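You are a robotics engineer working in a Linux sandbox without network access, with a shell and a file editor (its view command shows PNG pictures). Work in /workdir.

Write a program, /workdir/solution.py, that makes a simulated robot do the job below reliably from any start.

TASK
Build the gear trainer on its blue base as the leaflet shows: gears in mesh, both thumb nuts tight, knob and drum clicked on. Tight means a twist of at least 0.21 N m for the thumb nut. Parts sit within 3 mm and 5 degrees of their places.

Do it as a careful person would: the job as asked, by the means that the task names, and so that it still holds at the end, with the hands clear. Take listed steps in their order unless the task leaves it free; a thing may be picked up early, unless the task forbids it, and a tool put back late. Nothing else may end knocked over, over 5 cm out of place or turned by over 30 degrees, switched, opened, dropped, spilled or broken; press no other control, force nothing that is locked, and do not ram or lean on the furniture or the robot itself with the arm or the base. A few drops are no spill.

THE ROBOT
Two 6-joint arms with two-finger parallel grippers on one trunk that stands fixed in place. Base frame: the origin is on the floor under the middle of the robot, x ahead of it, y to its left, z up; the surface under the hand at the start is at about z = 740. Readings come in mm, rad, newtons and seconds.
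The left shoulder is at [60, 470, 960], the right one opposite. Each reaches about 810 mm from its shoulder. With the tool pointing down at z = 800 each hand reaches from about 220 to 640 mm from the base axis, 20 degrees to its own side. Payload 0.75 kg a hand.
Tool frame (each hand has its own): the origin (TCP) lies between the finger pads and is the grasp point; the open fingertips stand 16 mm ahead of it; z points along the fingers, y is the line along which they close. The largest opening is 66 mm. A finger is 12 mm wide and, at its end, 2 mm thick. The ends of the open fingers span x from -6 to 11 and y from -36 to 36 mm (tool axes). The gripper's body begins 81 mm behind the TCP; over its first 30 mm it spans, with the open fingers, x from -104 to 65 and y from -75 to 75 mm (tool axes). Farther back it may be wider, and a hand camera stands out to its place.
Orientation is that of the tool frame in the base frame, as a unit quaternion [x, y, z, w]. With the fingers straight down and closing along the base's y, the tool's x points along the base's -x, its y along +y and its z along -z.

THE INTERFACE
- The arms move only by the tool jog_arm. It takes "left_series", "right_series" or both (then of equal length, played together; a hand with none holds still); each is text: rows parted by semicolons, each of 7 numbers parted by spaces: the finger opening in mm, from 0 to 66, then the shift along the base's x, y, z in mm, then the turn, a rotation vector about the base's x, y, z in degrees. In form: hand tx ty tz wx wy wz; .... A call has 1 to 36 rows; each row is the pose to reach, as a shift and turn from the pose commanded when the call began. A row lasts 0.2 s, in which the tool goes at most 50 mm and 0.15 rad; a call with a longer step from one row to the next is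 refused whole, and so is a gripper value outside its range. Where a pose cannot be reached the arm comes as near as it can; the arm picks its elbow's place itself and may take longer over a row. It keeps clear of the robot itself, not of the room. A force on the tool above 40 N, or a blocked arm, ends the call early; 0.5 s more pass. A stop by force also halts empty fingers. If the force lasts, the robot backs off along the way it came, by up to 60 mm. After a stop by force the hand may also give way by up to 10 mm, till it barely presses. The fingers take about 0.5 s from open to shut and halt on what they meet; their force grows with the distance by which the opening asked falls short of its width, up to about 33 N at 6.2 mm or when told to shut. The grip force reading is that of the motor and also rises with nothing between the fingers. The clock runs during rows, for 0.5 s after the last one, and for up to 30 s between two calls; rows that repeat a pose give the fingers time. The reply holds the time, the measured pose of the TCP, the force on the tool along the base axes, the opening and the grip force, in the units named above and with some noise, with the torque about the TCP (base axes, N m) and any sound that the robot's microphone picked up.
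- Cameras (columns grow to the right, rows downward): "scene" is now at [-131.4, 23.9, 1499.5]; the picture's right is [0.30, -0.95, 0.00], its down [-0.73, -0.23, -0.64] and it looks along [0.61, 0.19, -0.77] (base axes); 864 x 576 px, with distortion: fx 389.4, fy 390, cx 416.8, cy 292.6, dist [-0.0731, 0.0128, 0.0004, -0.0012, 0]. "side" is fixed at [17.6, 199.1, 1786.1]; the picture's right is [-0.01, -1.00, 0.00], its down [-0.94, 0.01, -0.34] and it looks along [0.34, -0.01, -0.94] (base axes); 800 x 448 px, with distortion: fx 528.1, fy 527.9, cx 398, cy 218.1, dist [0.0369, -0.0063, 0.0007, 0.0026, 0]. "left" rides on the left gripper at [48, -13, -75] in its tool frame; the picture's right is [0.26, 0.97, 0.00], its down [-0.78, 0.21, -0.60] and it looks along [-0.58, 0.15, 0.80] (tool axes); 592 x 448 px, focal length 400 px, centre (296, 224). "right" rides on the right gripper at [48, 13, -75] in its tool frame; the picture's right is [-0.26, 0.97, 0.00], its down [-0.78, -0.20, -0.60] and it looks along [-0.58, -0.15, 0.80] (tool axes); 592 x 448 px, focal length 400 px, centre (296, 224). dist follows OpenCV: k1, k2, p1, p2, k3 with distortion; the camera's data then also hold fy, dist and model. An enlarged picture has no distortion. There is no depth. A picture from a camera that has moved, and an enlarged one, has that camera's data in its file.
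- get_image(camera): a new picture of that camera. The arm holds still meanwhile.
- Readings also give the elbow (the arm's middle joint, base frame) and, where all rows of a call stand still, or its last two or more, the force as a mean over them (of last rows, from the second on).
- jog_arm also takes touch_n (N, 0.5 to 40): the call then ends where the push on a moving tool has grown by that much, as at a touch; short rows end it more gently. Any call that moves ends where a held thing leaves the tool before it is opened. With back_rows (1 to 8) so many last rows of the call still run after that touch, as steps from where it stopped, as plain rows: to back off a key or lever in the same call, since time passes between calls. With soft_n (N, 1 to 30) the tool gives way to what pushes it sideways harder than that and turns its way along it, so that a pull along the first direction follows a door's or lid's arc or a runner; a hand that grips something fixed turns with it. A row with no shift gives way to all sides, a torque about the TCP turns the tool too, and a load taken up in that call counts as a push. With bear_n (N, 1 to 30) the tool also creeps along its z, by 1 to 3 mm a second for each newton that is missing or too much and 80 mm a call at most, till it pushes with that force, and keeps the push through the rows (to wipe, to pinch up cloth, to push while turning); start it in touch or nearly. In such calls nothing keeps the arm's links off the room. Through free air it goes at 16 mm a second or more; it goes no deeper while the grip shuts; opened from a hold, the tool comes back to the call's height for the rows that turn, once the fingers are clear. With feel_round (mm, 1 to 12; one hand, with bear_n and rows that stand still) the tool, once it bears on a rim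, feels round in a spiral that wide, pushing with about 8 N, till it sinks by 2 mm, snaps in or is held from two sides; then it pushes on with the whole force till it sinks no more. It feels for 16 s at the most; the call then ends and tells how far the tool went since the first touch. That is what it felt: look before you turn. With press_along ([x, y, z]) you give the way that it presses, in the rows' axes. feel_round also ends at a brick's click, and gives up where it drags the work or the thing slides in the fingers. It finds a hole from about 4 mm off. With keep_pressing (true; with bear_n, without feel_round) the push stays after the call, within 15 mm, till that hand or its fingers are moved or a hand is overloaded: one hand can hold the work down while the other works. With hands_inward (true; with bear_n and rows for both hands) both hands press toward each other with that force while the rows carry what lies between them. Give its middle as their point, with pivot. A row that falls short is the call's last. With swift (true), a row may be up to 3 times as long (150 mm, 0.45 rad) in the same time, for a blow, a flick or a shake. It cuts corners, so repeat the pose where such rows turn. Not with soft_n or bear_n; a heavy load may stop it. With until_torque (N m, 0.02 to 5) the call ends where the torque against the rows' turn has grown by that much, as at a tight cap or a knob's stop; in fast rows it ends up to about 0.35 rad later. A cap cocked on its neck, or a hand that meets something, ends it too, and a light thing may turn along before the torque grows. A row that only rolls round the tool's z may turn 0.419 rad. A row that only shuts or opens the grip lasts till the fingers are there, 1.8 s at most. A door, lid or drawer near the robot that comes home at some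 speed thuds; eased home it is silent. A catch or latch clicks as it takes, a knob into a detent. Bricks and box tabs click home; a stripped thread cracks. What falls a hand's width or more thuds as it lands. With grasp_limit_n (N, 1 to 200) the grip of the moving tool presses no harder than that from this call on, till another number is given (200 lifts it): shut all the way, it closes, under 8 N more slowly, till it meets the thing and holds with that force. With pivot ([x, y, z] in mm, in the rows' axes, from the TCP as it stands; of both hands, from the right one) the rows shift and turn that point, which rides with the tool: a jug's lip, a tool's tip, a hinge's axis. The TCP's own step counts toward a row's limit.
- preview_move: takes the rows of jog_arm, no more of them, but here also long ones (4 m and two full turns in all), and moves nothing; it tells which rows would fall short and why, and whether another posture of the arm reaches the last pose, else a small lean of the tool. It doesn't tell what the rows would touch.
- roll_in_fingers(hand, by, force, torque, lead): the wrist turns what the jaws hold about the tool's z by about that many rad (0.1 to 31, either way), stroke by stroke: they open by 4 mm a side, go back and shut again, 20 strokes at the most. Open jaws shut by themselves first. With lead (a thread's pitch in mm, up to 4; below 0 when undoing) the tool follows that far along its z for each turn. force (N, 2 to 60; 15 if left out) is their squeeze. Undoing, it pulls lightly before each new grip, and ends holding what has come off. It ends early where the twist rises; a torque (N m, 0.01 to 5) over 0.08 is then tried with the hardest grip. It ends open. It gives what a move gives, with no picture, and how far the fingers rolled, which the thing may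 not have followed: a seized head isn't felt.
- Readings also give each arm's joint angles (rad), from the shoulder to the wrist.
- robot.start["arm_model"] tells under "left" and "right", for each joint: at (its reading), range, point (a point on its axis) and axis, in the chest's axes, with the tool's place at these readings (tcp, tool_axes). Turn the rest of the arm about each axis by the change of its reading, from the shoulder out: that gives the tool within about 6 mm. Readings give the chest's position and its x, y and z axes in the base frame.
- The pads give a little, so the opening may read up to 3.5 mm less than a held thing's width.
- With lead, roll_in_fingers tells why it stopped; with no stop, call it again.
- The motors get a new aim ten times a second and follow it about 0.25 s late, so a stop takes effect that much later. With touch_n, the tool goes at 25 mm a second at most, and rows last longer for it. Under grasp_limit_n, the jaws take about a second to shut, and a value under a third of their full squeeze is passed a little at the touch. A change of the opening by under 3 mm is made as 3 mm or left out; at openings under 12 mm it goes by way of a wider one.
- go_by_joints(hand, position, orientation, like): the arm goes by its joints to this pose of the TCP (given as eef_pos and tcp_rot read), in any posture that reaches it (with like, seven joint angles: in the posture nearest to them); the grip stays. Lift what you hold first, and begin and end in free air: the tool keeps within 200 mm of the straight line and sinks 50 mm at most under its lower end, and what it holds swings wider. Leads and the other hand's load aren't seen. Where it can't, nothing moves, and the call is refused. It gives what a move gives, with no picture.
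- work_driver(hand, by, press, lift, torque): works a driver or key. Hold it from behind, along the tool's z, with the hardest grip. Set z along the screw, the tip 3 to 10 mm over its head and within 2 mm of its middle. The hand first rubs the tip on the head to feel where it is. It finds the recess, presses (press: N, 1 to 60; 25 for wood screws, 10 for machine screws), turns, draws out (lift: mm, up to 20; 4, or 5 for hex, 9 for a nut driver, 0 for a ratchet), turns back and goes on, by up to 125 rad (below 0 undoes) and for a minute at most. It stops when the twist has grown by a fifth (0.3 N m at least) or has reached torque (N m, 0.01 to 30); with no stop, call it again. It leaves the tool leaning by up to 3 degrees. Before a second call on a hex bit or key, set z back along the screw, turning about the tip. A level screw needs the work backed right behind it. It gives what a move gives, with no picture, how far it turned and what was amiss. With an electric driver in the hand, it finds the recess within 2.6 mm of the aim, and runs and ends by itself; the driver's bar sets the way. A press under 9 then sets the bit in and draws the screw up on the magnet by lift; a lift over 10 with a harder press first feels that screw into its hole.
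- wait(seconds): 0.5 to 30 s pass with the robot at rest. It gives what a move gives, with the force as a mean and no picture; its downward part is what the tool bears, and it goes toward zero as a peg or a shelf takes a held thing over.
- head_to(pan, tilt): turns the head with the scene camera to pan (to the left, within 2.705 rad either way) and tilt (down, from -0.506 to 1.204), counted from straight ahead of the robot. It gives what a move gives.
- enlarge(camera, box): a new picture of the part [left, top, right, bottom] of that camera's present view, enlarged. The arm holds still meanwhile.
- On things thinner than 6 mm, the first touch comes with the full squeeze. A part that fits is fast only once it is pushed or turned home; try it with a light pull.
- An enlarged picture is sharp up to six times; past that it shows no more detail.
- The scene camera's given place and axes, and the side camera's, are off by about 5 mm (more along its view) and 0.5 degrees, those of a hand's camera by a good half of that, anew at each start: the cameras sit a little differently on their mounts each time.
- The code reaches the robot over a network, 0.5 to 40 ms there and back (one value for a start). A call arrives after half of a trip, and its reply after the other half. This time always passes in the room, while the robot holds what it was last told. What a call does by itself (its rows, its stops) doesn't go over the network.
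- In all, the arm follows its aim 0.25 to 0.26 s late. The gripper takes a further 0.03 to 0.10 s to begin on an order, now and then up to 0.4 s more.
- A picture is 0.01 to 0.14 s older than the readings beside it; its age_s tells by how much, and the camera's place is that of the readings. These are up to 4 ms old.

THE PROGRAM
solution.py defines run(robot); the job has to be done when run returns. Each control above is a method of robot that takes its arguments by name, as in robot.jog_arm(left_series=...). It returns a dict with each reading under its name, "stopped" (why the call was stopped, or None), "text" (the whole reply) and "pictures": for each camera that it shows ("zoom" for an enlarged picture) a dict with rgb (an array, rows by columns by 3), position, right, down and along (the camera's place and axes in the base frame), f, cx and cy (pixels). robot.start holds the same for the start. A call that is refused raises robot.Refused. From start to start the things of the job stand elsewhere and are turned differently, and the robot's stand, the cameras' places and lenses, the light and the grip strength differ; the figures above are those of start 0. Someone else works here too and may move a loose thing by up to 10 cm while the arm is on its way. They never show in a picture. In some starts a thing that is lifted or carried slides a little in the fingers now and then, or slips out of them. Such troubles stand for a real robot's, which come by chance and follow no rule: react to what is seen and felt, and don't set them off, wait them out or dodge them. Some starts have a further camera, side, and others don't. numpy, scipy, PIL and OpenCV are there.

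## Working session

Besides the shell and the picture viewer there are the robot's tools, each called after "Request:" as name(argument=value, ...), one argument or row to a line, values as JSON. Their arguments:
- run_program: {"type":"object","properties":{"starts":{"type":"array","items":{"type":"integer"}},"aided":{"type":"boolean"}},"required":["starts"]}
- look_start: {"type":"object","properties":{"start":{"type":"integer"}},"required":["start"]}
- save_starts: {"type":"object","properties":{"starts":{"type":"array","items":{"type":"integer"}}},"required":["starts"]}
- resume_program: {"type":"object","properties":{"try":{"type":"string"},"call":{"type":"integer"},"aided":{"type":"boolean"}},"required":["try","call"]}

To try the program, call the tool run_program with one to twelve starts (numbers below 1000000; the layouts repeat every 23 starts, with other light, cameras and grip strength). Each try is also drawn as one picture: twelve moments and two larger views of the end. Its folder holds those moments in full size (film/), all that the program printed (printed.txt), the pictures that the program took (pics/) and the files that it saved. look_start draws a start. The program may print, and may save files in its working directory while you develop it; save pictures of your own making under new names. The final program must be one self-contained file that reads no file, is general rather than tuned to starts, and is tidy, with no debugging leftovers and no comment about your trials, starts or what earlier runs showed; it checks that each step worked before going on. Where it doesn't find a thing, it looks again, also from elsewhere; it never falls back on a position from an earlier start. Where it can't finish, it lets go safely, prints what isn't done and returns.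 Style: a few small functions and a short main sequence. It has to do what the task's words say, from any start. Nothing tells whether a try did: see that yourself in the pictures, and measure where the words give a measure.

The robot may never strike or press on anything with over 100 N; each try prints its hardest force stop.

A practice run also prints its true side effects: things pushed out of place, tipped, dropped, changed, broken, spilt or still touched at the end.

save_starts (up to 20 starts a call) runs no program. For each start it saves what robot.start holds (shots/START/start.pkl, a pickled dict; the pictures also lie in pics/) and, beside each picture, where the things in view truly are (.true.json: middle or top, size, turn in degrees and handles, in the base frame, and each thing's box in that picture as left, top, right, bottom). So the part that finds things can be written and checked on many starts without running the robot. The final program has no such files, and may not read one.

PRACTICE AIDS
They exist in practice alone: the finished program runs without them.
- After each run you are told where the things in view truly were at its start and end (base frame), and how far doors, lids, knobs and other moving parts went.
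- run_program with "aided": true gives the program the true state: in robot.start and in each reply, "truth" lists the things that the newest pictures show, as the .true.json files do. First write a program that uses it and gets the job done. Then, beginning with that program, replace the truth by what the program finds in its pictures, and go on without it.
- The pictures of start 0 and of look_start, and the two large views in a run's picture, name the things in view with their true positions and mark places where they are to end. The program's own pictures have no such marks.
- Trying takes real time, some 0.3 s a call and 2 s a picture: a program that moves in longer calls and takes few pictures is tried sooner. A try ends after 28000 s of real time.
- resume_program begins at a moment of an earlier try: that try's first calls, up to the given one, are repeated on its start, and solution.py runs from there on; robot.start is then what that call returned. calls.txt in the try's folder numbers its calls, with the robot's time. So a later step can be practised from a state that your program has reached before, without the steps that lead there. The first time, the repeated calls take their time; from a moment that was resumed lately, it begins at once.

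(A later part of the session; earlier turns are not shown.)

View /tmp/a.png

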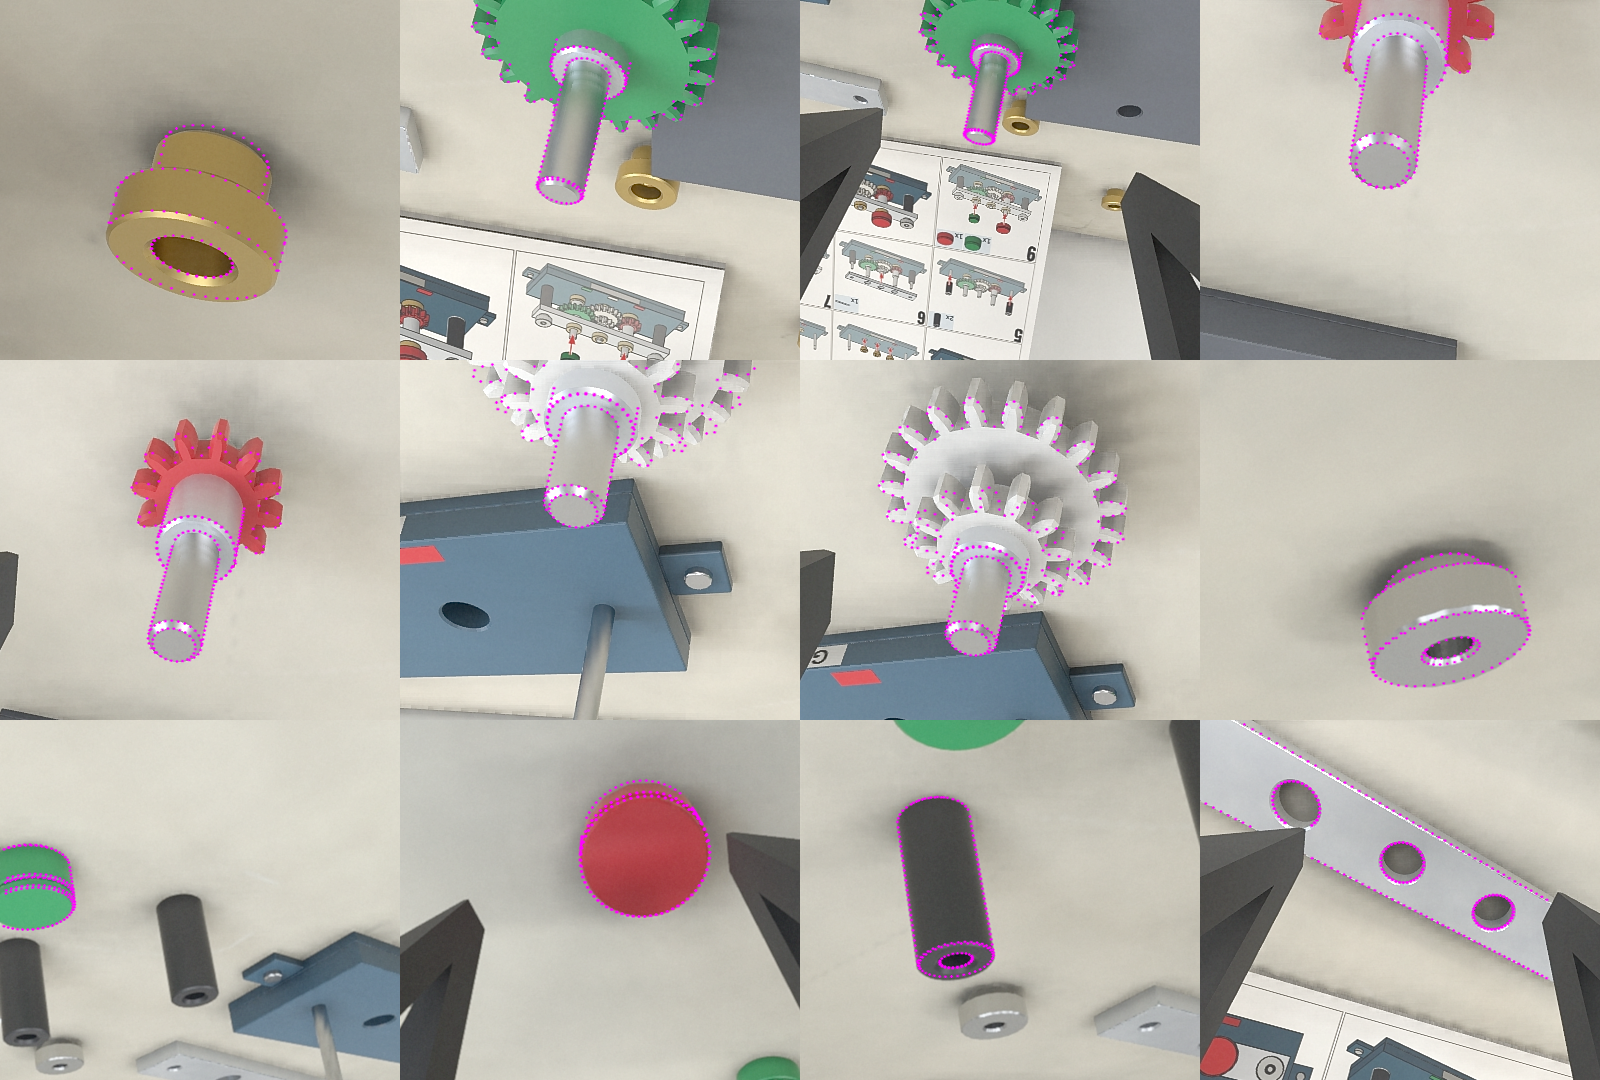

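```bash
cd /workdir; ls -la . src dev; wc -l src/*.py dev/*.py
```

```text
.:
total 40
drwxr-xr-x  8 agent agent 4096 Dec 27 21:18 .
drwxr-xr-x 22 root  root  4096 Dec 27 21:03 ..
drwxr-xr-x  3 agent agent 4096 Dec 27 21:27 dev
drwxr-xr-x  2 agent agent 4096 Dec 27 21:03 pics
drwxr-xr-x 14 agent agent 4096 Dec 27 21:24 runs
drwxr-xr-x 14 agent agent 4096 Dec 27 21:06 shots
-rw-r--r--  1 agent agent  914 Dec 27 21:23 solution.py
drwxr-xr-x  2 agent agent 4096 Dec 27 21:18 src
drwxr-xr-x  3 agent agent 4096 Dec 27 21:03 start0

dev:
total 52
drwxr-xr-x 3 agent agent 4096 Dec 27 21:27 .
drwxr-xr-x 8 agent agent 4096 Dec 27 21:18 ..
drwxr-xr-x 2 agent agent 4096 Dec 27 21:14 __pycache__
-rw-r--r-- 1 agent agent 4303 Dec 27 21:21 cal2.py
-rw-r--r-- 1 agent agent 4117 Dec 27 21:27 cal3.py
-rw-r--r-- 1 agent agent 2137 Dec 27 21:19 calib.py
-rw-r--r-- 1 agent agent  443 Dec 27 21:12 cam.py
-rw-r--r-- 1 agent agent  590 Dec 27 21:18 dbg.py
-rw-r--r-- 1 agent agent 2751 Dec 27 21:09 kin.py
-rw-r--r-- 1 agent agent  185 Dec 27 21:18 load.py
-rw-r--r-- 1 agent agent  639 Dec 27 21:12 mont.py

src:
total 32
drwxr-xr-x 2 agent agent 4096 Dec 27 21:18 .
drwxr-xr-x 8 agent agent 4096 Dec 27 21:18 ..
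-rw-r--r-- 1 agent agent 2004 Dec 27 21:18 a_geometry.py
-rw-r--r-- 1 agent agent 4548 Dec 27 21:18 b_shapes.py
-rw-r--r-- 1 agent agent 8553 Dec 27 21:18 c_vision.py
   77 src/a_geometry.py
   90 src/b_shapes.py
  171 src/c_vision.py
   64 dev/cal2.py
   62 dev/cal3.py
   37 dev/calib.py
   10 dev/cam.py
   11 dev/dbg.py
   53 dev/kin.py
    4 dev/load.py
   10 dev/mont.py
  589 total
```

```bash
cd /workdir; cat src/a_geometry.py src/b_shapes.py src/c_vision.py
```

```text
"""Builds the gear trainer with two soft arms, guided by model-based vision.

Lengths are in mm. Poses are 4 x 4 matrices in the robot's base frame. A part's own frame has its
origin in the middle of its underside, and z points up when the part is the right way up.
"""
from dataclasses import dataclass, field
from itertools import product

import cv2
import numpy as np
from numpy import radians as rad
from numpy.linalg import inv, norm
from scipy.spatial import ConvexHull
from scipy.spatial.transform import Rotation

# ---------------------------------------------------------------- geometry

X, Y, Z = np.eye(3)
HANDS = ("left", "right")
SIDE = {"left": -1, "right": 1}
TABLE = 740.0


def turn(vector):
    return cv2.Rodrigues(np.asarray(vector, float))[0]


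def turn_of(rotation):
    return Rotation.from_matrix(rotation[:3, :3]).as_rotvec()


def pose(rotation=None, place=(0, 0, 0)):
    result = np.eye(4)
    result[:3, 3] = place
    if rotation is not None:
        result[:3, :3] = rotation
    return result


def shift(x, y, z):
    return pose(place=(x, y, z))


def spin(axis, degrees):
    return pose(turn(axis * rad(degrees)))


def apply(frame, points):
    return np.asarray(points, float) @ frame[:3, :3].T + frame[:3, 3]


def unit(vectors):
    return vectors / np.maximum(norm(vectors, axis=-1, keepdims=True), 1e-9)


def angle(a, b):
    return np.degrees(np.arctan2(norm(np.cross(a, b)), np.dot(a, b)))


def turn_between(a, b):
    return turn(unit(np.cross(a, b)) * rad(angle(a, b)))


def nudged(frame, step, about):
    """The frame turned by step[3:] about a point and shifted by step[:3]."""
    rotation = turn(step[3:])
    return pose(rotation, about + step[:3] - rotation @ about) @ frame


def step_between(old, new, about):
    change = new @ inv(old)
    return np.r_[apply(change, about) - about, turn_of(change)]


def circle(count, phase=0.0):
    a = np.arange(count) * 2 * np.pi / count + phase
    return np.c_[np.cos(a), np.sin(a), np.zeros(count)]


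# ---------------------------------------------------------------- shapes

class Shape:
    """A rigid thing as the cameras see it: edge samples, round rods, convex solids, colour spots."""

    def __init__(self):
        self.edges = np.zeros((0, 4, 3))      # point, tangent, normals of the two faces
        self.rods = []                        # foot, radius, height
        self.solids = []                      # face planes of each convex piece
        self.corners = np.zeros((0, 3))
        self.spots = {}                       # colour -> points and normals

    def add_edges(self, points, tangent, one, other):
        samples = np.stack(np.broadcast_arrays(points, tangent, one, other), 1)
        self.edges = np.concatenate([self.edges, samples])
        return self

    def line(self, a, b, one, other, gap=2.0):
        a, b = np.asarray(a, float), np.asarray(b, float)
        count = int(norm(b - a) / gap + 0.77) or 1
        along = (np.arange(count)[:, None] + 0.5) / count
        return self.add_edges(a + along * (b - a), unit(b - a), one, other)

    def outline(self, points, normal, gap=2.0):
        for a, b in zip(points, np.roll(points, -1, 0)):
            self.line(a, b, normal, normal, gap)
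        return self

    def paint(self, colour, points, normal):
        spots = np.stack(np.broadcast_arrays(np.asarray(points, float), normal), 1)
        self.spots[colour] = np.concatenate([self.spots.get(colour, spots[:0]), spots])
        return self

    def solid(self, points):
        points = np.asarray(points, float)
        self.solids.append(np.unique(ConvexHull(points).equations.round(5), axis=0))
        self.corners = np.concatenate([self.corners, points])
        return self

    def drum(self, radius, low, high, at=(0, 0, 0)):
        ring = circle(12) * radius + at
        return self.solid(np.r_[ring + low * Z, ring + high * Z])

    def box(self, low, high, gap=None):
        """A box; with a gap, its edges are sampled too, all but those of its underside."""
        corners = np.array(list(product(*zip(low, high))), float)
        middle = corners.mean(0)
        for a, b in product(corners, repeat=2) if gap else ():
            if np.count_nonzero(b - a) == 1 and (b - a).sum() > 0 and b[2] > low[2]:
                faces = np.diag(np.sign(a - middle))[a == b]
                self.line(a, b, *faces, gap)
        return self.solid(corners)

    def rings(self, profile, at=(0, 0, 0)):
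        """The corner circles of a turned profile that runs anticlockwise in (radius, height)."""
        profile = np.array(profile, float)
        normals = unit(np.diff(profile, axis=0) @ [[0, -1], [1, 0]])
        for (radius, height), one, other in zip(profile[1:-1], normals, normals[1:]):
            out = circle(int(radius * 2.5 + 12.1))
            if one[0] * other[1] < one[1] * other[0]:       # a hollow corner shows with its wall
                one = other = max(one, other, key=lambda n: abs(n[0]))
            self.add_edges(out * radius + height * Z + at, np.cross(Z, out),
                           out * one[0] + one[1] * Z, out * other[0] + other[1] * Z)
        return self

    def turned(self, profile, colour, at=(0, 0, 0)):
        for (r0, z0), (r1, z1) in zip(profile, profile[1:]):
            if r0 == r1 and z1 > z0:
                self.rods.append((np.add(at, z0 * Z), r0, z1 - z0))
                self.drum(r0, z0, z1, at)
                for height in np.linspace(z0, z1, int((z1 - z0) / 6) + 3)[1:-1]:
                    self.paint(colour, circle(10) * r0 + height * Z + at, circle(10))
            elif z0 == z1 and abs(r0 - r1) > 3:
                self.paint(colour, circle(12) * (r0 + r1) / 2 + z0 * Z + at, Z * np.sign(r0 - r1))
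        return self.rings(profile, at)

    def hole(self, at, radius, chamfer):
        return self.rings([(radius + 9, 0), (radius + chamfer, 0), (radius, -chamfer), (radius, -9)], at)

    def gear(self, teeth, low, high, colour):
        pitch = 1.5 * teeth
        tooth = np.array([(-3.7, -1.8), (0, -1.8), (2.5, -0.8), (2.5, 0.8), (0, 1.8), (-3.7, 1.8)]) + (pitch, 0)
        rim = np.concatenate([out * tooth[:, :1] + np.cross(Z, out) * tooth[:, 1:] for out in circle(teeth)])
        for height, normal in ((low, -Z), (high, Z)):
            self.outline(rim + height * Z, normal, 4.0)
            self.paint(colour, circle(teeth) * (pitch - 6) + height * Z, normal)
        self.paint(colour, circle(teeth) * (pitch + 2) + (low + high) / 2 * Z, circle(teeth))
        return self.drum(pitch + 1, low, high)


# ---------------------------------------------------------------- seeing

def ramp(values, low, high):
    return np.clip((values - low) / (high - low), 0, 1)


class View:
    """A picture with its camera's pose, and the maps that shapes are matched against."""

    def __init__(self, picture, frame=None):
        self.rgb = picture["rgb"].astype(np.float32)
        self.f, self.centre = picture["f"], np.array([picture["cx"], picture["cy"]])
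        self.size = np.array(self.rgb.shape[1::-1])
        axes = Rotation.from_matrix(np.c_[picture["right"], picture["down"], picture["along"]])
        self.frame = pose(axes.as_matrix(), picture["position"]) if frame is None else frame
        self.tone = cv2.GaussianBlur(np.sqrt(self.rgb + 8) * 16, (0, 0), 0.7)
        self.maps = {}

    @property
    def eye(self):
        return self.frame[:3, 3]

    def pixels(self, points):
        seen = (points - self.eye) @ self.frame[:3, :3]
        return seen[..., :2] / np.maximum(seen[..., 2:], 1) * self.f + self.centre

    def rays(self, pixels):
        flat = (np.asarray(pixels, float) - self.centre) / self.f
        return np.concatenate([flat, np.ones_like(flat[..., :1])], -1) @ self.frame[:3, :3].T

    def at_height(self, pixels, height):
        rays = self.rays(pixels)
        return self.eye + rays * (height - self.eye[2]) / rays[..., 2:]

    def inside(self, pixels, border=3):
        return ((pixels > border) & (pixels < self.size - 1 - border)).all(-1)

    def scale(self, point):
        """Pixels to the millimetre at a point."""
        return self.f / max((point - self.eye) @ self.frame[:3, 2], 1)

    def directions(self, blur):
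        """Edge directions as doubled-angle vectors: of length 1 on an edge, 0 on a plain surface."""
        if blur not in self.maps:
            tone = cv2.GaussianBlur(self.tone, (0, 0), max(blur * 0.6, 0.5))
            gx, gy = (cv2.Sobel(tone, -1, *order) / 8 for order in ((1, 0), (0, 1)))
            xx, yy, xy = (gx * gx).sum(2), (gy * gy).sum(2), (gx * gy).sum(2)
            field_ = np.dstack([xx - yy, 2 * xy]) / (xx + yy + 9 / max(blur, 1))[..., None]
            self.maps[blur] = cv2.GaussianBlur(field_, (0, 0), max(blur * 0.6, 0.3))
        return self.maps[blur]


def sample(image, pixels):
    pixels = np.asarray(pixels, np.float32)
    grid = pixels.reshape(len(pixels), -1, 2)
    values = cv2.remap(image, grid[..., 0], grid[..., 1], cv2.INTER_LINEAR, borderMode=cv2.BORDER_REPLICATE)
    return values.reshape(pixels.shape[:-1] + image.shape[2:])


def hidden(eye, points, things, margin=0.0):
    """Which of the points the things, pairs of shape and pose, hide from the eye."""
    result = np.zeros(len(points), bool)
    for shape, frame in things:
        back = inv(frame)
        start, ends = apply(back, eye), apply(back, points)
        rays = ends - start
        last = 1 - 2.5 / norm(rays, axis=1)
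        for planes in shape.solids:
            slope = rays @ planes[:, :3].T
            with np.errstate(divide="ignore", invalid="ignore"):
                meets = (margin - planes[:, 3] - planes[:, :3] @ start) / slope
            enters = np.where(slope < 0, meets, 0).max(1)
            leaves = np.where(slope >= 0, meets, 1).min(1)
            result |= (enters < leaves) & (enters < last)
    return result


def contour(view, shape, frame, blockers=()):
    """The points and tangents of a shape's edges that show in a view, in the shape's own frame."""
    eye = apply(inv(frame), view.eye)
    facing = np.einsum("nij,nj->ni", shape.edges[:, 2:], unit(eye - shape.edges[:, 0]))
    pieces = [shape.edges[facing.max(1) > 0.08, :2]]
    for foot, radius, height in shape.rods:
        towards = (eye - foot) * (1, 1, 0)
        cos = radius / max(norm(towards), radius)
        heights = np.arange(0.9, height - 0.5, 1.5)[:, None] * Z
        for sign in (-1, 1) if cos < 0.8 else ():
            out = unit(towards) * cos + sign * np.cross(Z, unit(towards)) * np.sqrt(1 - cos * cos)
            pieces.append(np.stack(np.broadcast_arrays(foot + out * radius + heights, Z), 1))
    edges = np.concatenate(pieces)
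    edges = edges[view.inside(view.pixels(apply(frame, edges[:, 0])))]
    points = apply(frame, edges[:, 0])
    return edges[~(hidden(view.eye, points, [(shape, frame)]) | hidden(view.eye, points, blockers, 0.7))]


def project_edges(view, edges, frame):
    """Each edge sample's point, its pixel and the edge's normal in the picture."""
    points = apply(frame, edges[:, 0])
    pixels = view.pixels(points)
    along = unit(view.pixels(apply(frame, edges[:, 0] + 0.1 * edges[:, 1])) - pixels)
    return points, pixels, along @ [[0, 1], [-1, 0]]


def nearest_edges(view, pixels, normals, reach):
    """How far along each normal the picture's best edge lies, and how clear that edge is."""
    offsets = np.arange(-int(2 * reach) - 3, int(2 * reach) + 4)
    lines = pixels[:, None] + offsets[:, None] * normals[:, None]
    along = normals[:, None] @ [[0, 1], [-1, 0]]
    one, middle, other = (sample(view.tone, lines + k * along) for k in (-1, 0, 1))
    mean = (one + middle + other) / 3
    slope = norm(mean[:, 2:] - mean[:, :-2], axis=2) / 2
    aslant = norm(other - one, axis=2)[:, 2:-2] / 2
    before, here, after = slope[:, :-2], slope[:, 1:-1], slope[:, 2:]
    peaks = (here > before) & (here >= after) & (here > 1.5 * aslant)
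    clear = peaks * here ** 2 / (here ** 2 + 16)
    places = offsets[2:-2] + np.clip((before - after) / np.minimum(2 * (before + after - 2 * here), -1e-6), -1, 1)
    best = (clear * here ** 0.3 * np.exp(-(places / reach) ** 2 / 2)).argmax(1)
    rows = np.arange(len(pixels))
    return places[rows, best], clear[rows, best]


def stiffness(sigmas, axes=np.eye(3)):
    """The weight matrix of a pose that is known to sigmas (mm and degrees) along the given axes."""
    both = np.kron(np.eye(2), axes)
    return both @ np.diag(np.r_[sigmas[:3], rad(sigmas[3:])] ** -2.0) @ both.T


def fit(views, shape, frame, sigmas, blockers=(), prior=None, about=None, reaches=(5, 3, 2, 1.5, 1.2)):
    """Refines a pose by the edges in the views. Returns it with the share of edges that agree."""
    prior = frame if prior is None else prior
    about = apply(frame, shape.corners.mean(0)) if about is None else about
    spring = stiffness(sigmas) if np.ndim(sigmas) == 1 else sigmas
    agreement, shown = 0.0, []
    for k, reach in enumerate(np.repeat(reaches, 2)):
        if k % 4 == 0:
            shown = [(view, edges) for view in views if len(edges := contour(view, shape, frame, blockers)) > 8]
        if not shown:
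            return frame, 0.0
        slopes, errors, clears = [], [], []
        for view, edges in shown:
            points, pixels, normals = project_edges(view, edges, frame)
            error, clear = nearest_edges(view, pixels, normals, reach)
            depth = (points - view.eye) @ view.frame[:3, 2:3]
            push = np.c_[normals * view.f, -((pixels - view.centre) * normals).sum(1)] @ view.frame[:3, :3].T / depth
            slopes.append(np.c_[push, np.cross(points - about, push)])
            errors.append(error)
            clears.append(clear)
        slope, error, clear = map(np.concatenate, (slopes, errors, clears))
        step, pull = np.zeros(6), spring @ step_between(frame, prior, about)
        for width in (reach, reach * 0.6, reach * 0.5):
            weight = clear / (1 + ((error - slope @ step) / width) ** 2) ** 2 / (4 * reach)
            step = np.linalg.solve(slope.T * weight @ slope + spring, slope.T * weight @ error + pull)
        frame = nudged(frame, step, about)
        agreement = np.sum(clear * np.exp(-((error - slope @ step) / 1.2) ** 2)) / (len(error) + 10)
    return frame, agreement


def slide(view, shape, frame, span, blur, blockers=()):
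    """Slides a shape's outline over the picture by up to span pixels: best score and its shift."""
    edges = contour(view, shape, frame, blockers)
    if len(edges) < 12:
        return -1.0, np.zeros(2)
    edges = edges[np.linspace(0, len(edges) - 1, min(len(edges), 160)).astype(int)]
    _, pixels, normals = project_edges(view, edges, frame)
    doubled = np.c_[normals[:, 0] ** 2 - normals[:, 1] ** 2, 2 * normals.prod(1)].astype(np.float32)
    line = np.linspace(-span, span, 2 * int(np.ceil(span / max(blur, 1))) + 1)
    shifts = np.array(list(product(line, line)))
    scores = np.einsum("nsk,nk->s", sample(view.directions(blur), pixels[:, None] + shifts), doubled)
    return scores.max() / (len(edges) + 10), shifts[scores.argmax()]
```

```bash
cd /workdir; cat dev/kin.py dev/cal2.py dev/load.py dev/dbg.py dev/mont.py dev/cam.py
```

```text
import numpy as np, pickle
from scipy.spatial.transform import Rotation as Rot
SIDE={'left':-1,'right':1}
UPPER, FORE, HAND, KINK = 305.85, 300.0, 200.0, 0.19595
def rz(a): c,s=np.cos(a),np.sin(a); return np.array([[c,-s,0],[s,c,0],[0,0,1.]])
def ry(a): c,s=np.cos(a),np.sin(a); return np.array([[c,0,s],[0,1.,0],[-s,0,c]])
def rx(a): c,s=np.cos(a),np.sin(a); return np.array([[1.,0,0],[0,c,-s],[0,s,c]])
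def pose(R,p):
    T=np.eye(4); T[:3,:3]=R; T[:3,3]=p; return T
def shoulder(h): return np.array([60.,-470.*SIDE[h],960.])
def fk(h,q,full=False):
    s=SIDE[h]; R1=rz(s*q[0]); e=shoulder(h)+R1@ry(q[1]+KINK)[:,2]*UPPER
    R3=R1@ry(q[1]+q[2]); w=e+R3[:,2]*FORE
    R4=R3@rz(s*q[3]); R=R4@ry(q[4])@rz(s*q[5])
    T=pose(R,w+R[:,2]*HAND)
    if full:
        return T,[shoulder(h),shoulder(h),e,w,w,w],[np.array([0,0,s*1.]),R1[:,1],R1[:,1],s*R3[:,2],R4[:,1],s*R[:,2]]
    return T
def jac(h,q):
    T,P,A=fk(h,q,True)
    return np.array([np.r_[np.cross(a,T[:3,3]-p),a] for p,a in zip(P,A)]).T
def ik(h,T):
    s=SIDE[h]; R=T[:3,:3]; w=T[:3,3]-R[:,2]*HAND-shoulder(h)
    az=np.arctan2(w[1],w[0]); d=np.linalg.norm(w)
    c=(d*d-UPPER**2-FORE**2)/(2*UPPER*FORE)
    if abs(c)>1: return None
    bend=np.arccos(c)
    a=np.arctan2(np.hypot(w[0],w[1]),w[2])-np.arctan2(FORE*np.sin(bend),UPPER+FORE*c)
    q2=a-KINK; q3=bend+KINK
    M=(rz(az)@ry(q2+q3)).T@R
    q5=np.arccos(np.clip(M[2,2],-1,1)); q4=np.arctan2(M[1,2],M[0,2]); q6=np.arctan2(M[2,1],-M[2,0])
    if abs(q4)>np.pi/2:
        q5=-q5; q4=(q4+2*np.pi)%(2*np.pi)-np.pi; q6=(q6+2*np.pi)%(2*np.pi)-np.pi
    return np.array([s*az,q2,q3,s*q4,q5,s*q6])
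def read(r,h): return pose(Rot.from_quat(r[h+'_tcp_rot']).as_matrix(), r[h+'_eef_pos'])
def joints(r,h): return np.delete(np.array(r[h+'_joint angles']),2)
DOWN=np.diag([-1.,1,-1])
class Rec:
    def __init__(s,robot):
        s.robot=robot; s.log=[]; s.cmd={h:read(robot.start,h) for h in SIDE}; s.gap={h:66. for h in SIDE}; s.r=robot.start
    def call(s,name,tag=None,**kw):
        r=getattr(s.robot,name)(**kw)
        s.log.append(dict(name=name,kw=kw,tag=tag,cmd={h:s.cmd[h].copy() for h in SIDE},r=r))
        if 'left_eef_pos' in r: s.r=r
        return r
    def move(s,h,T,gap=None,step=30,hold=0,tag=None,**kw):
        if gap is not None: s.gap[h]=gap
        C=s.cmd[h]; d=T[:3,3]-C[:3,3]; w=Rot.from_matrix(T[:3,:3]@C[:3,:3].T).as_rotvec()
        n=int(max(1,np.ceil(np.linalg.norm(d)/step),np.ceil(np.linalg.norm(w)/0.13)))
        rows="; ".join(f"{s.gap[h]:.1f} "+" ".join(f"{x:.3f}" for x in np.r_[d,np.degrees(w)]*i/n) for i in list(range(1,n+1))+[n]*hold)
        s.cmd[h]=T.copy()
        return s.call('jog_arm',tag,**{h+'_series':rows},**kw)
    def save(s): pickle.dump((s.robot.start,s.log),open('log.pkl','wb'))
import sys; sys.path.insert(0,'/workdir/dev')
from load import *; load(globals(),'c'); import kin, time
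from calib import refine; from dbg import overlay; from mont import mont
np.set_printoptions(linewidth=200,suppress=True,precision=2)
def base(p):
    W,L,H,hr,hc,mx,mw,ml,sy,sr,sh,tl,tw,th,sp=p
    s=Shape().box((-W,-L,0),(W,L,H),3.0)
    for y,c in ((sp,'red'),(0,'white'),(-sp,'green')):
        s.rings([(hr+9,H),(hr,H),(hr,H-9)],(0,y,0))
        s.outline(np.array([(-mx-mw,y-ml,H),(-mx+mw,y-ml,H),(-mx+mw,y+ml,H),(-mx-mw,y+ml,H)]),Z,1.0)
    for sg in (-1,1):
        s.turned([(sr,H),(sr,sh-hc),(sr-hc,sh),(0,sh)],'steel',(0,sg*sy,0))
        s.box((-tw,min(sg*L,sg*(L+tl)),0),(tw,max(sg*L,sg*(L+tl)),th),3.0)
    return s
def hand(gap,edges=False):
    s=Shape()
    for sg in (-1,1):
        tip=np.array([(-1.6,0,16.2),(8.4,0,16.2),(8.4,1.85,16.2),(-1.6,1.85,16.2)]); root=np.array([(-18.1,4.5,-32.5),(18.3,4.5,-32.5),(18.3,23.1,-32.5),(-18.1,23.1,-32.5)])
        top=np.array([(x,y,-62) for x in (-25,25) for y in (5,25)])
        tip,root,top=[(a+gap/2*Y)*(1,sg,1) for a in (tip,root,top)]
        if edges: s.line(tip[0],root[0],-sg*Y,-sg*Y,1.5).line(tip[2],root[2],X,X,1.5).line(tip[0],tip[1],-sg*Y,-sg*Y,0.8).line(tip[1],tip[2],X,X,0.5)
        else: s.solid(np.r_[tip,root,top])
    return s
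def nominal(h):
    s=SIDE[h]; return pose(Rotation.from_matrix([[-s*0.2563,-0.7762,-0.5761],[0.9666,-s*0.2057,-s*0.153],[0,-0.596,0.803]]).as_matrix(),(48,13*s,-74.5))
def mount(d,h):
    M=nominal(h); v=View(d['pictures'][h],M); s=hand(d[h+'_finger_gap'],True)
    sc,sh=slide(v,s,np.eye(4),40,2); F=shift(*(M[:3,:2]@sh/v.scale(15*Z)))
    F,a=fit([v],s,F,[5,5,5,.3,.3,.3],prior=np.eye(4),about=v.eye,reaches=(10,6,3,2,1.2)); return inv(F)@M
p0=np.array([45,125,16,9.2,1,38,4,9,104.5,4,84,22,12,3,48]); S=base(p0)
if __name__=='__main__':
  D=[]; ims=[]
  for run in ('009_start4','009_start5','009_start7'):
    st,log=pickle.load(open(f'runs/{run}/log.pkl','rb')); M={h:mount(st,h) for h in HANDS}
    for i,l in enumerate(log):
        if l['name']=='enlarge' and l['kw']['camera']=='scene' and not isinstance(l['tag'],str):
            v=View(l['r']['pictures']['zoom']); best=[]
            for yaw in range(-12,13,2):
                F=pose(turn(Z*rad(yaw)),l['tag']*(1,1,0)+740*Z); a,sh=slide(v,S,F,50,3); c=F[:3,3]+16*Z
                best.append((a,shift(*(v.at_height(v.pixels(c)+sh,756)-c))@F))
            a,B=max(best,key=lambda b:b[0]); B,ag=fit([v],S,B,[20,20,.01,.01,.01,5]); print(run,a,ag,B[:3,3],np.degrees(turn_of(B)))
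        if l['name']=='jog_arm': r=l['r']
        if l['name']=='get_image' and l['tag']=='view':
            h=l['kw']['camera']; T=kin.read(r,h); v=View(l['r']['pictures'][h],T@M[h]); bl=[(hand(66),T)]; best=[]
            for roll,sc in product((-6,-4,-2,0,2,4,6),(-0.05,0,.05)):
                F=nudged(B,np.r_[v.frame[:3,2]*sc*norm(v.eye-B[:3,3]),v.frame[:3,2]*rad(roll)],v.eye)
                a,sh=slide(v,S,F,80,3,bl); best.append((a,nudged(F,np.r_[0,0,0,v.frame[:3,:3]@[-sh[1],sh[0],0]/v.f],v.eye)))
            a,F=max(best,key=lambda b:b[0])
            F,ag=fit([v],S,F,[15,15,15,5,5,5],bl,prior=B,about=T[:3,3],reaches=(10,6,4,2,1.5,1.2))
            print(h[0],round(a,2),round(ag,2),end='; '); D.append(dict(run=run,h=h,v=[v],F=F,bl=bl,T=T,B=B,ag=ag,q=kin.joints(r,h),cmd=l['cmd'][h]))
        if l['name']=='enlarge' and isinstance(l['tag'],str) and l['tag']=='zoom': D[-1]['v'].append(View(l['r']['pictures']['zoom'],D[-1]['v'][0].frame))
    print()
  D=[d for d in D if d['ag']>0.55]
  E=[d for d in D if len(d['v'])>1]
  n=len(p0)
  def build(p):
    s=base(p[:n]); return [(v,s,nudged(d['F'],p[n+6*i:n+6*i+6],d['T'][:3,3]),d['bl']) for i,d in enumerate(E) for v in d['v']]
  sig=np.r_[[2.]*n,np.tile([5,5,5,.05,.05,.05],len(E))]; sig[1]=.001; sig[2]=.001
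  p,sd=refine(globals(),build,np.r_[p0,np.zeros(6*len(E))],sig,(3,2,1.2,1.2)); print(p[:n],sd[:n])
  S=base(p[:n])
  for d in D:
    d['F'],_=fit(d['v'],S,d['F'],[30,30,30,10,10,10],d['bl'],reaches=(2,1.5,1.2)); d['true']=d['B']@inv(d['F'])@d['T']
  pickle.dump([{k:v for k,v in d.items() if k not in('v','bl')} for d in D],open('/tmp/obs2.pkl','wb'))
  it=build(p); mont([overlay(globals(),it[i][0],[it[i][1:3]],it[i][3]) for i in (1,3,11,21,31,41)],'/tmp/a.png',3,0.9)
import glob, sys, pickle
def load(g, upto='z'):
    for f in sorted(glob.glob('/workdir/src/*.py')):
        if f.split('/')[-1][0] <= upto: exec(compile(open(f).read(), f, 'exec'), g)
import cv2, numpy as np
def overlay(g, view, things, blockers=(), k=1, gamma=0.7):
    a=(255*(view.rgb/255)**gamma).astype(np.uint8)
    if k!=1: a=cv2.resize(a,None,fx=k,fy=k,interpolation=cv2.INTER_CUBIC)
    cols=[(255,0,255),(0,255,255),(255,255,0),(255,128,0)]
    for i,(s,f) in enumerate(things):
        e=g['contour'](view,s,f,[b for b in blockers if b[0] is not s or b[1] is not f])
        if len(e):
            for u,v in view.pixels(g['apply'](f,e[:,0])):
                cv2.circle(a,(int(((u+.5)*k-.5)*16),int(((v+.5)*k-.5)*16)),12,cols[i%4],-1,cv2.LINE_AA,4)
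    return a
import numpy as np, cv2
def mont(ims,path,cols=3,scale=1.0,labels=None):
    ims=[cv2.resize(np.ascontiguousarray(i),None,fx=scale,fy=scale,interpolation=cv2.INTER_AREA) if scale!=1 else np.ascontiguousarray(i).copy() for i in ims]
    H=max(i.shape[0] for i in ims); W=max(i.shape[1] for i in ims); rows=(len(ims)+cols-1)//cols
    o=np.zeros((rows*H,cols*W,3),np.uint8)
    for k,i in enumerate(ims):
        if i.ndim==2: i=np.dstack([i]*3)
        if labels: cv2.putText(i,str(labels[k]),(4,16),0,0.5,(255,0,255),1,cv2.LINE_AA)
        o[k//cols*H:k//cols*H+i.shape[0],k%cols*W:k%cols*W+i.shape[1]]=i
    cv2.imwrite(path,o[...,::-1])
import numpy as np, cv2
def Rc(p): return np.array([p['right'],p['down'],p['along']]).T
def proj(p,X):
    Y=(np.asarray(X,float)-p['position'])@Rc(p)
    return Y[...,:2]/Y[...,2:]*p['f']+[p['cx'],p['cy']]
def ray(p,uv):
    uv=np.asarray(uv,float); d=np.concatenate([(uv-[p['cx'],p['cy']])/p['f'],np.ones(uv.shape[:-1]+(1,))],-1)@Rc(p).T
    return d
def hit(p,uv,z):
    d=ray(p,uv); return p['position']+d*((z-p['position'][2])/d[...,2:])
```

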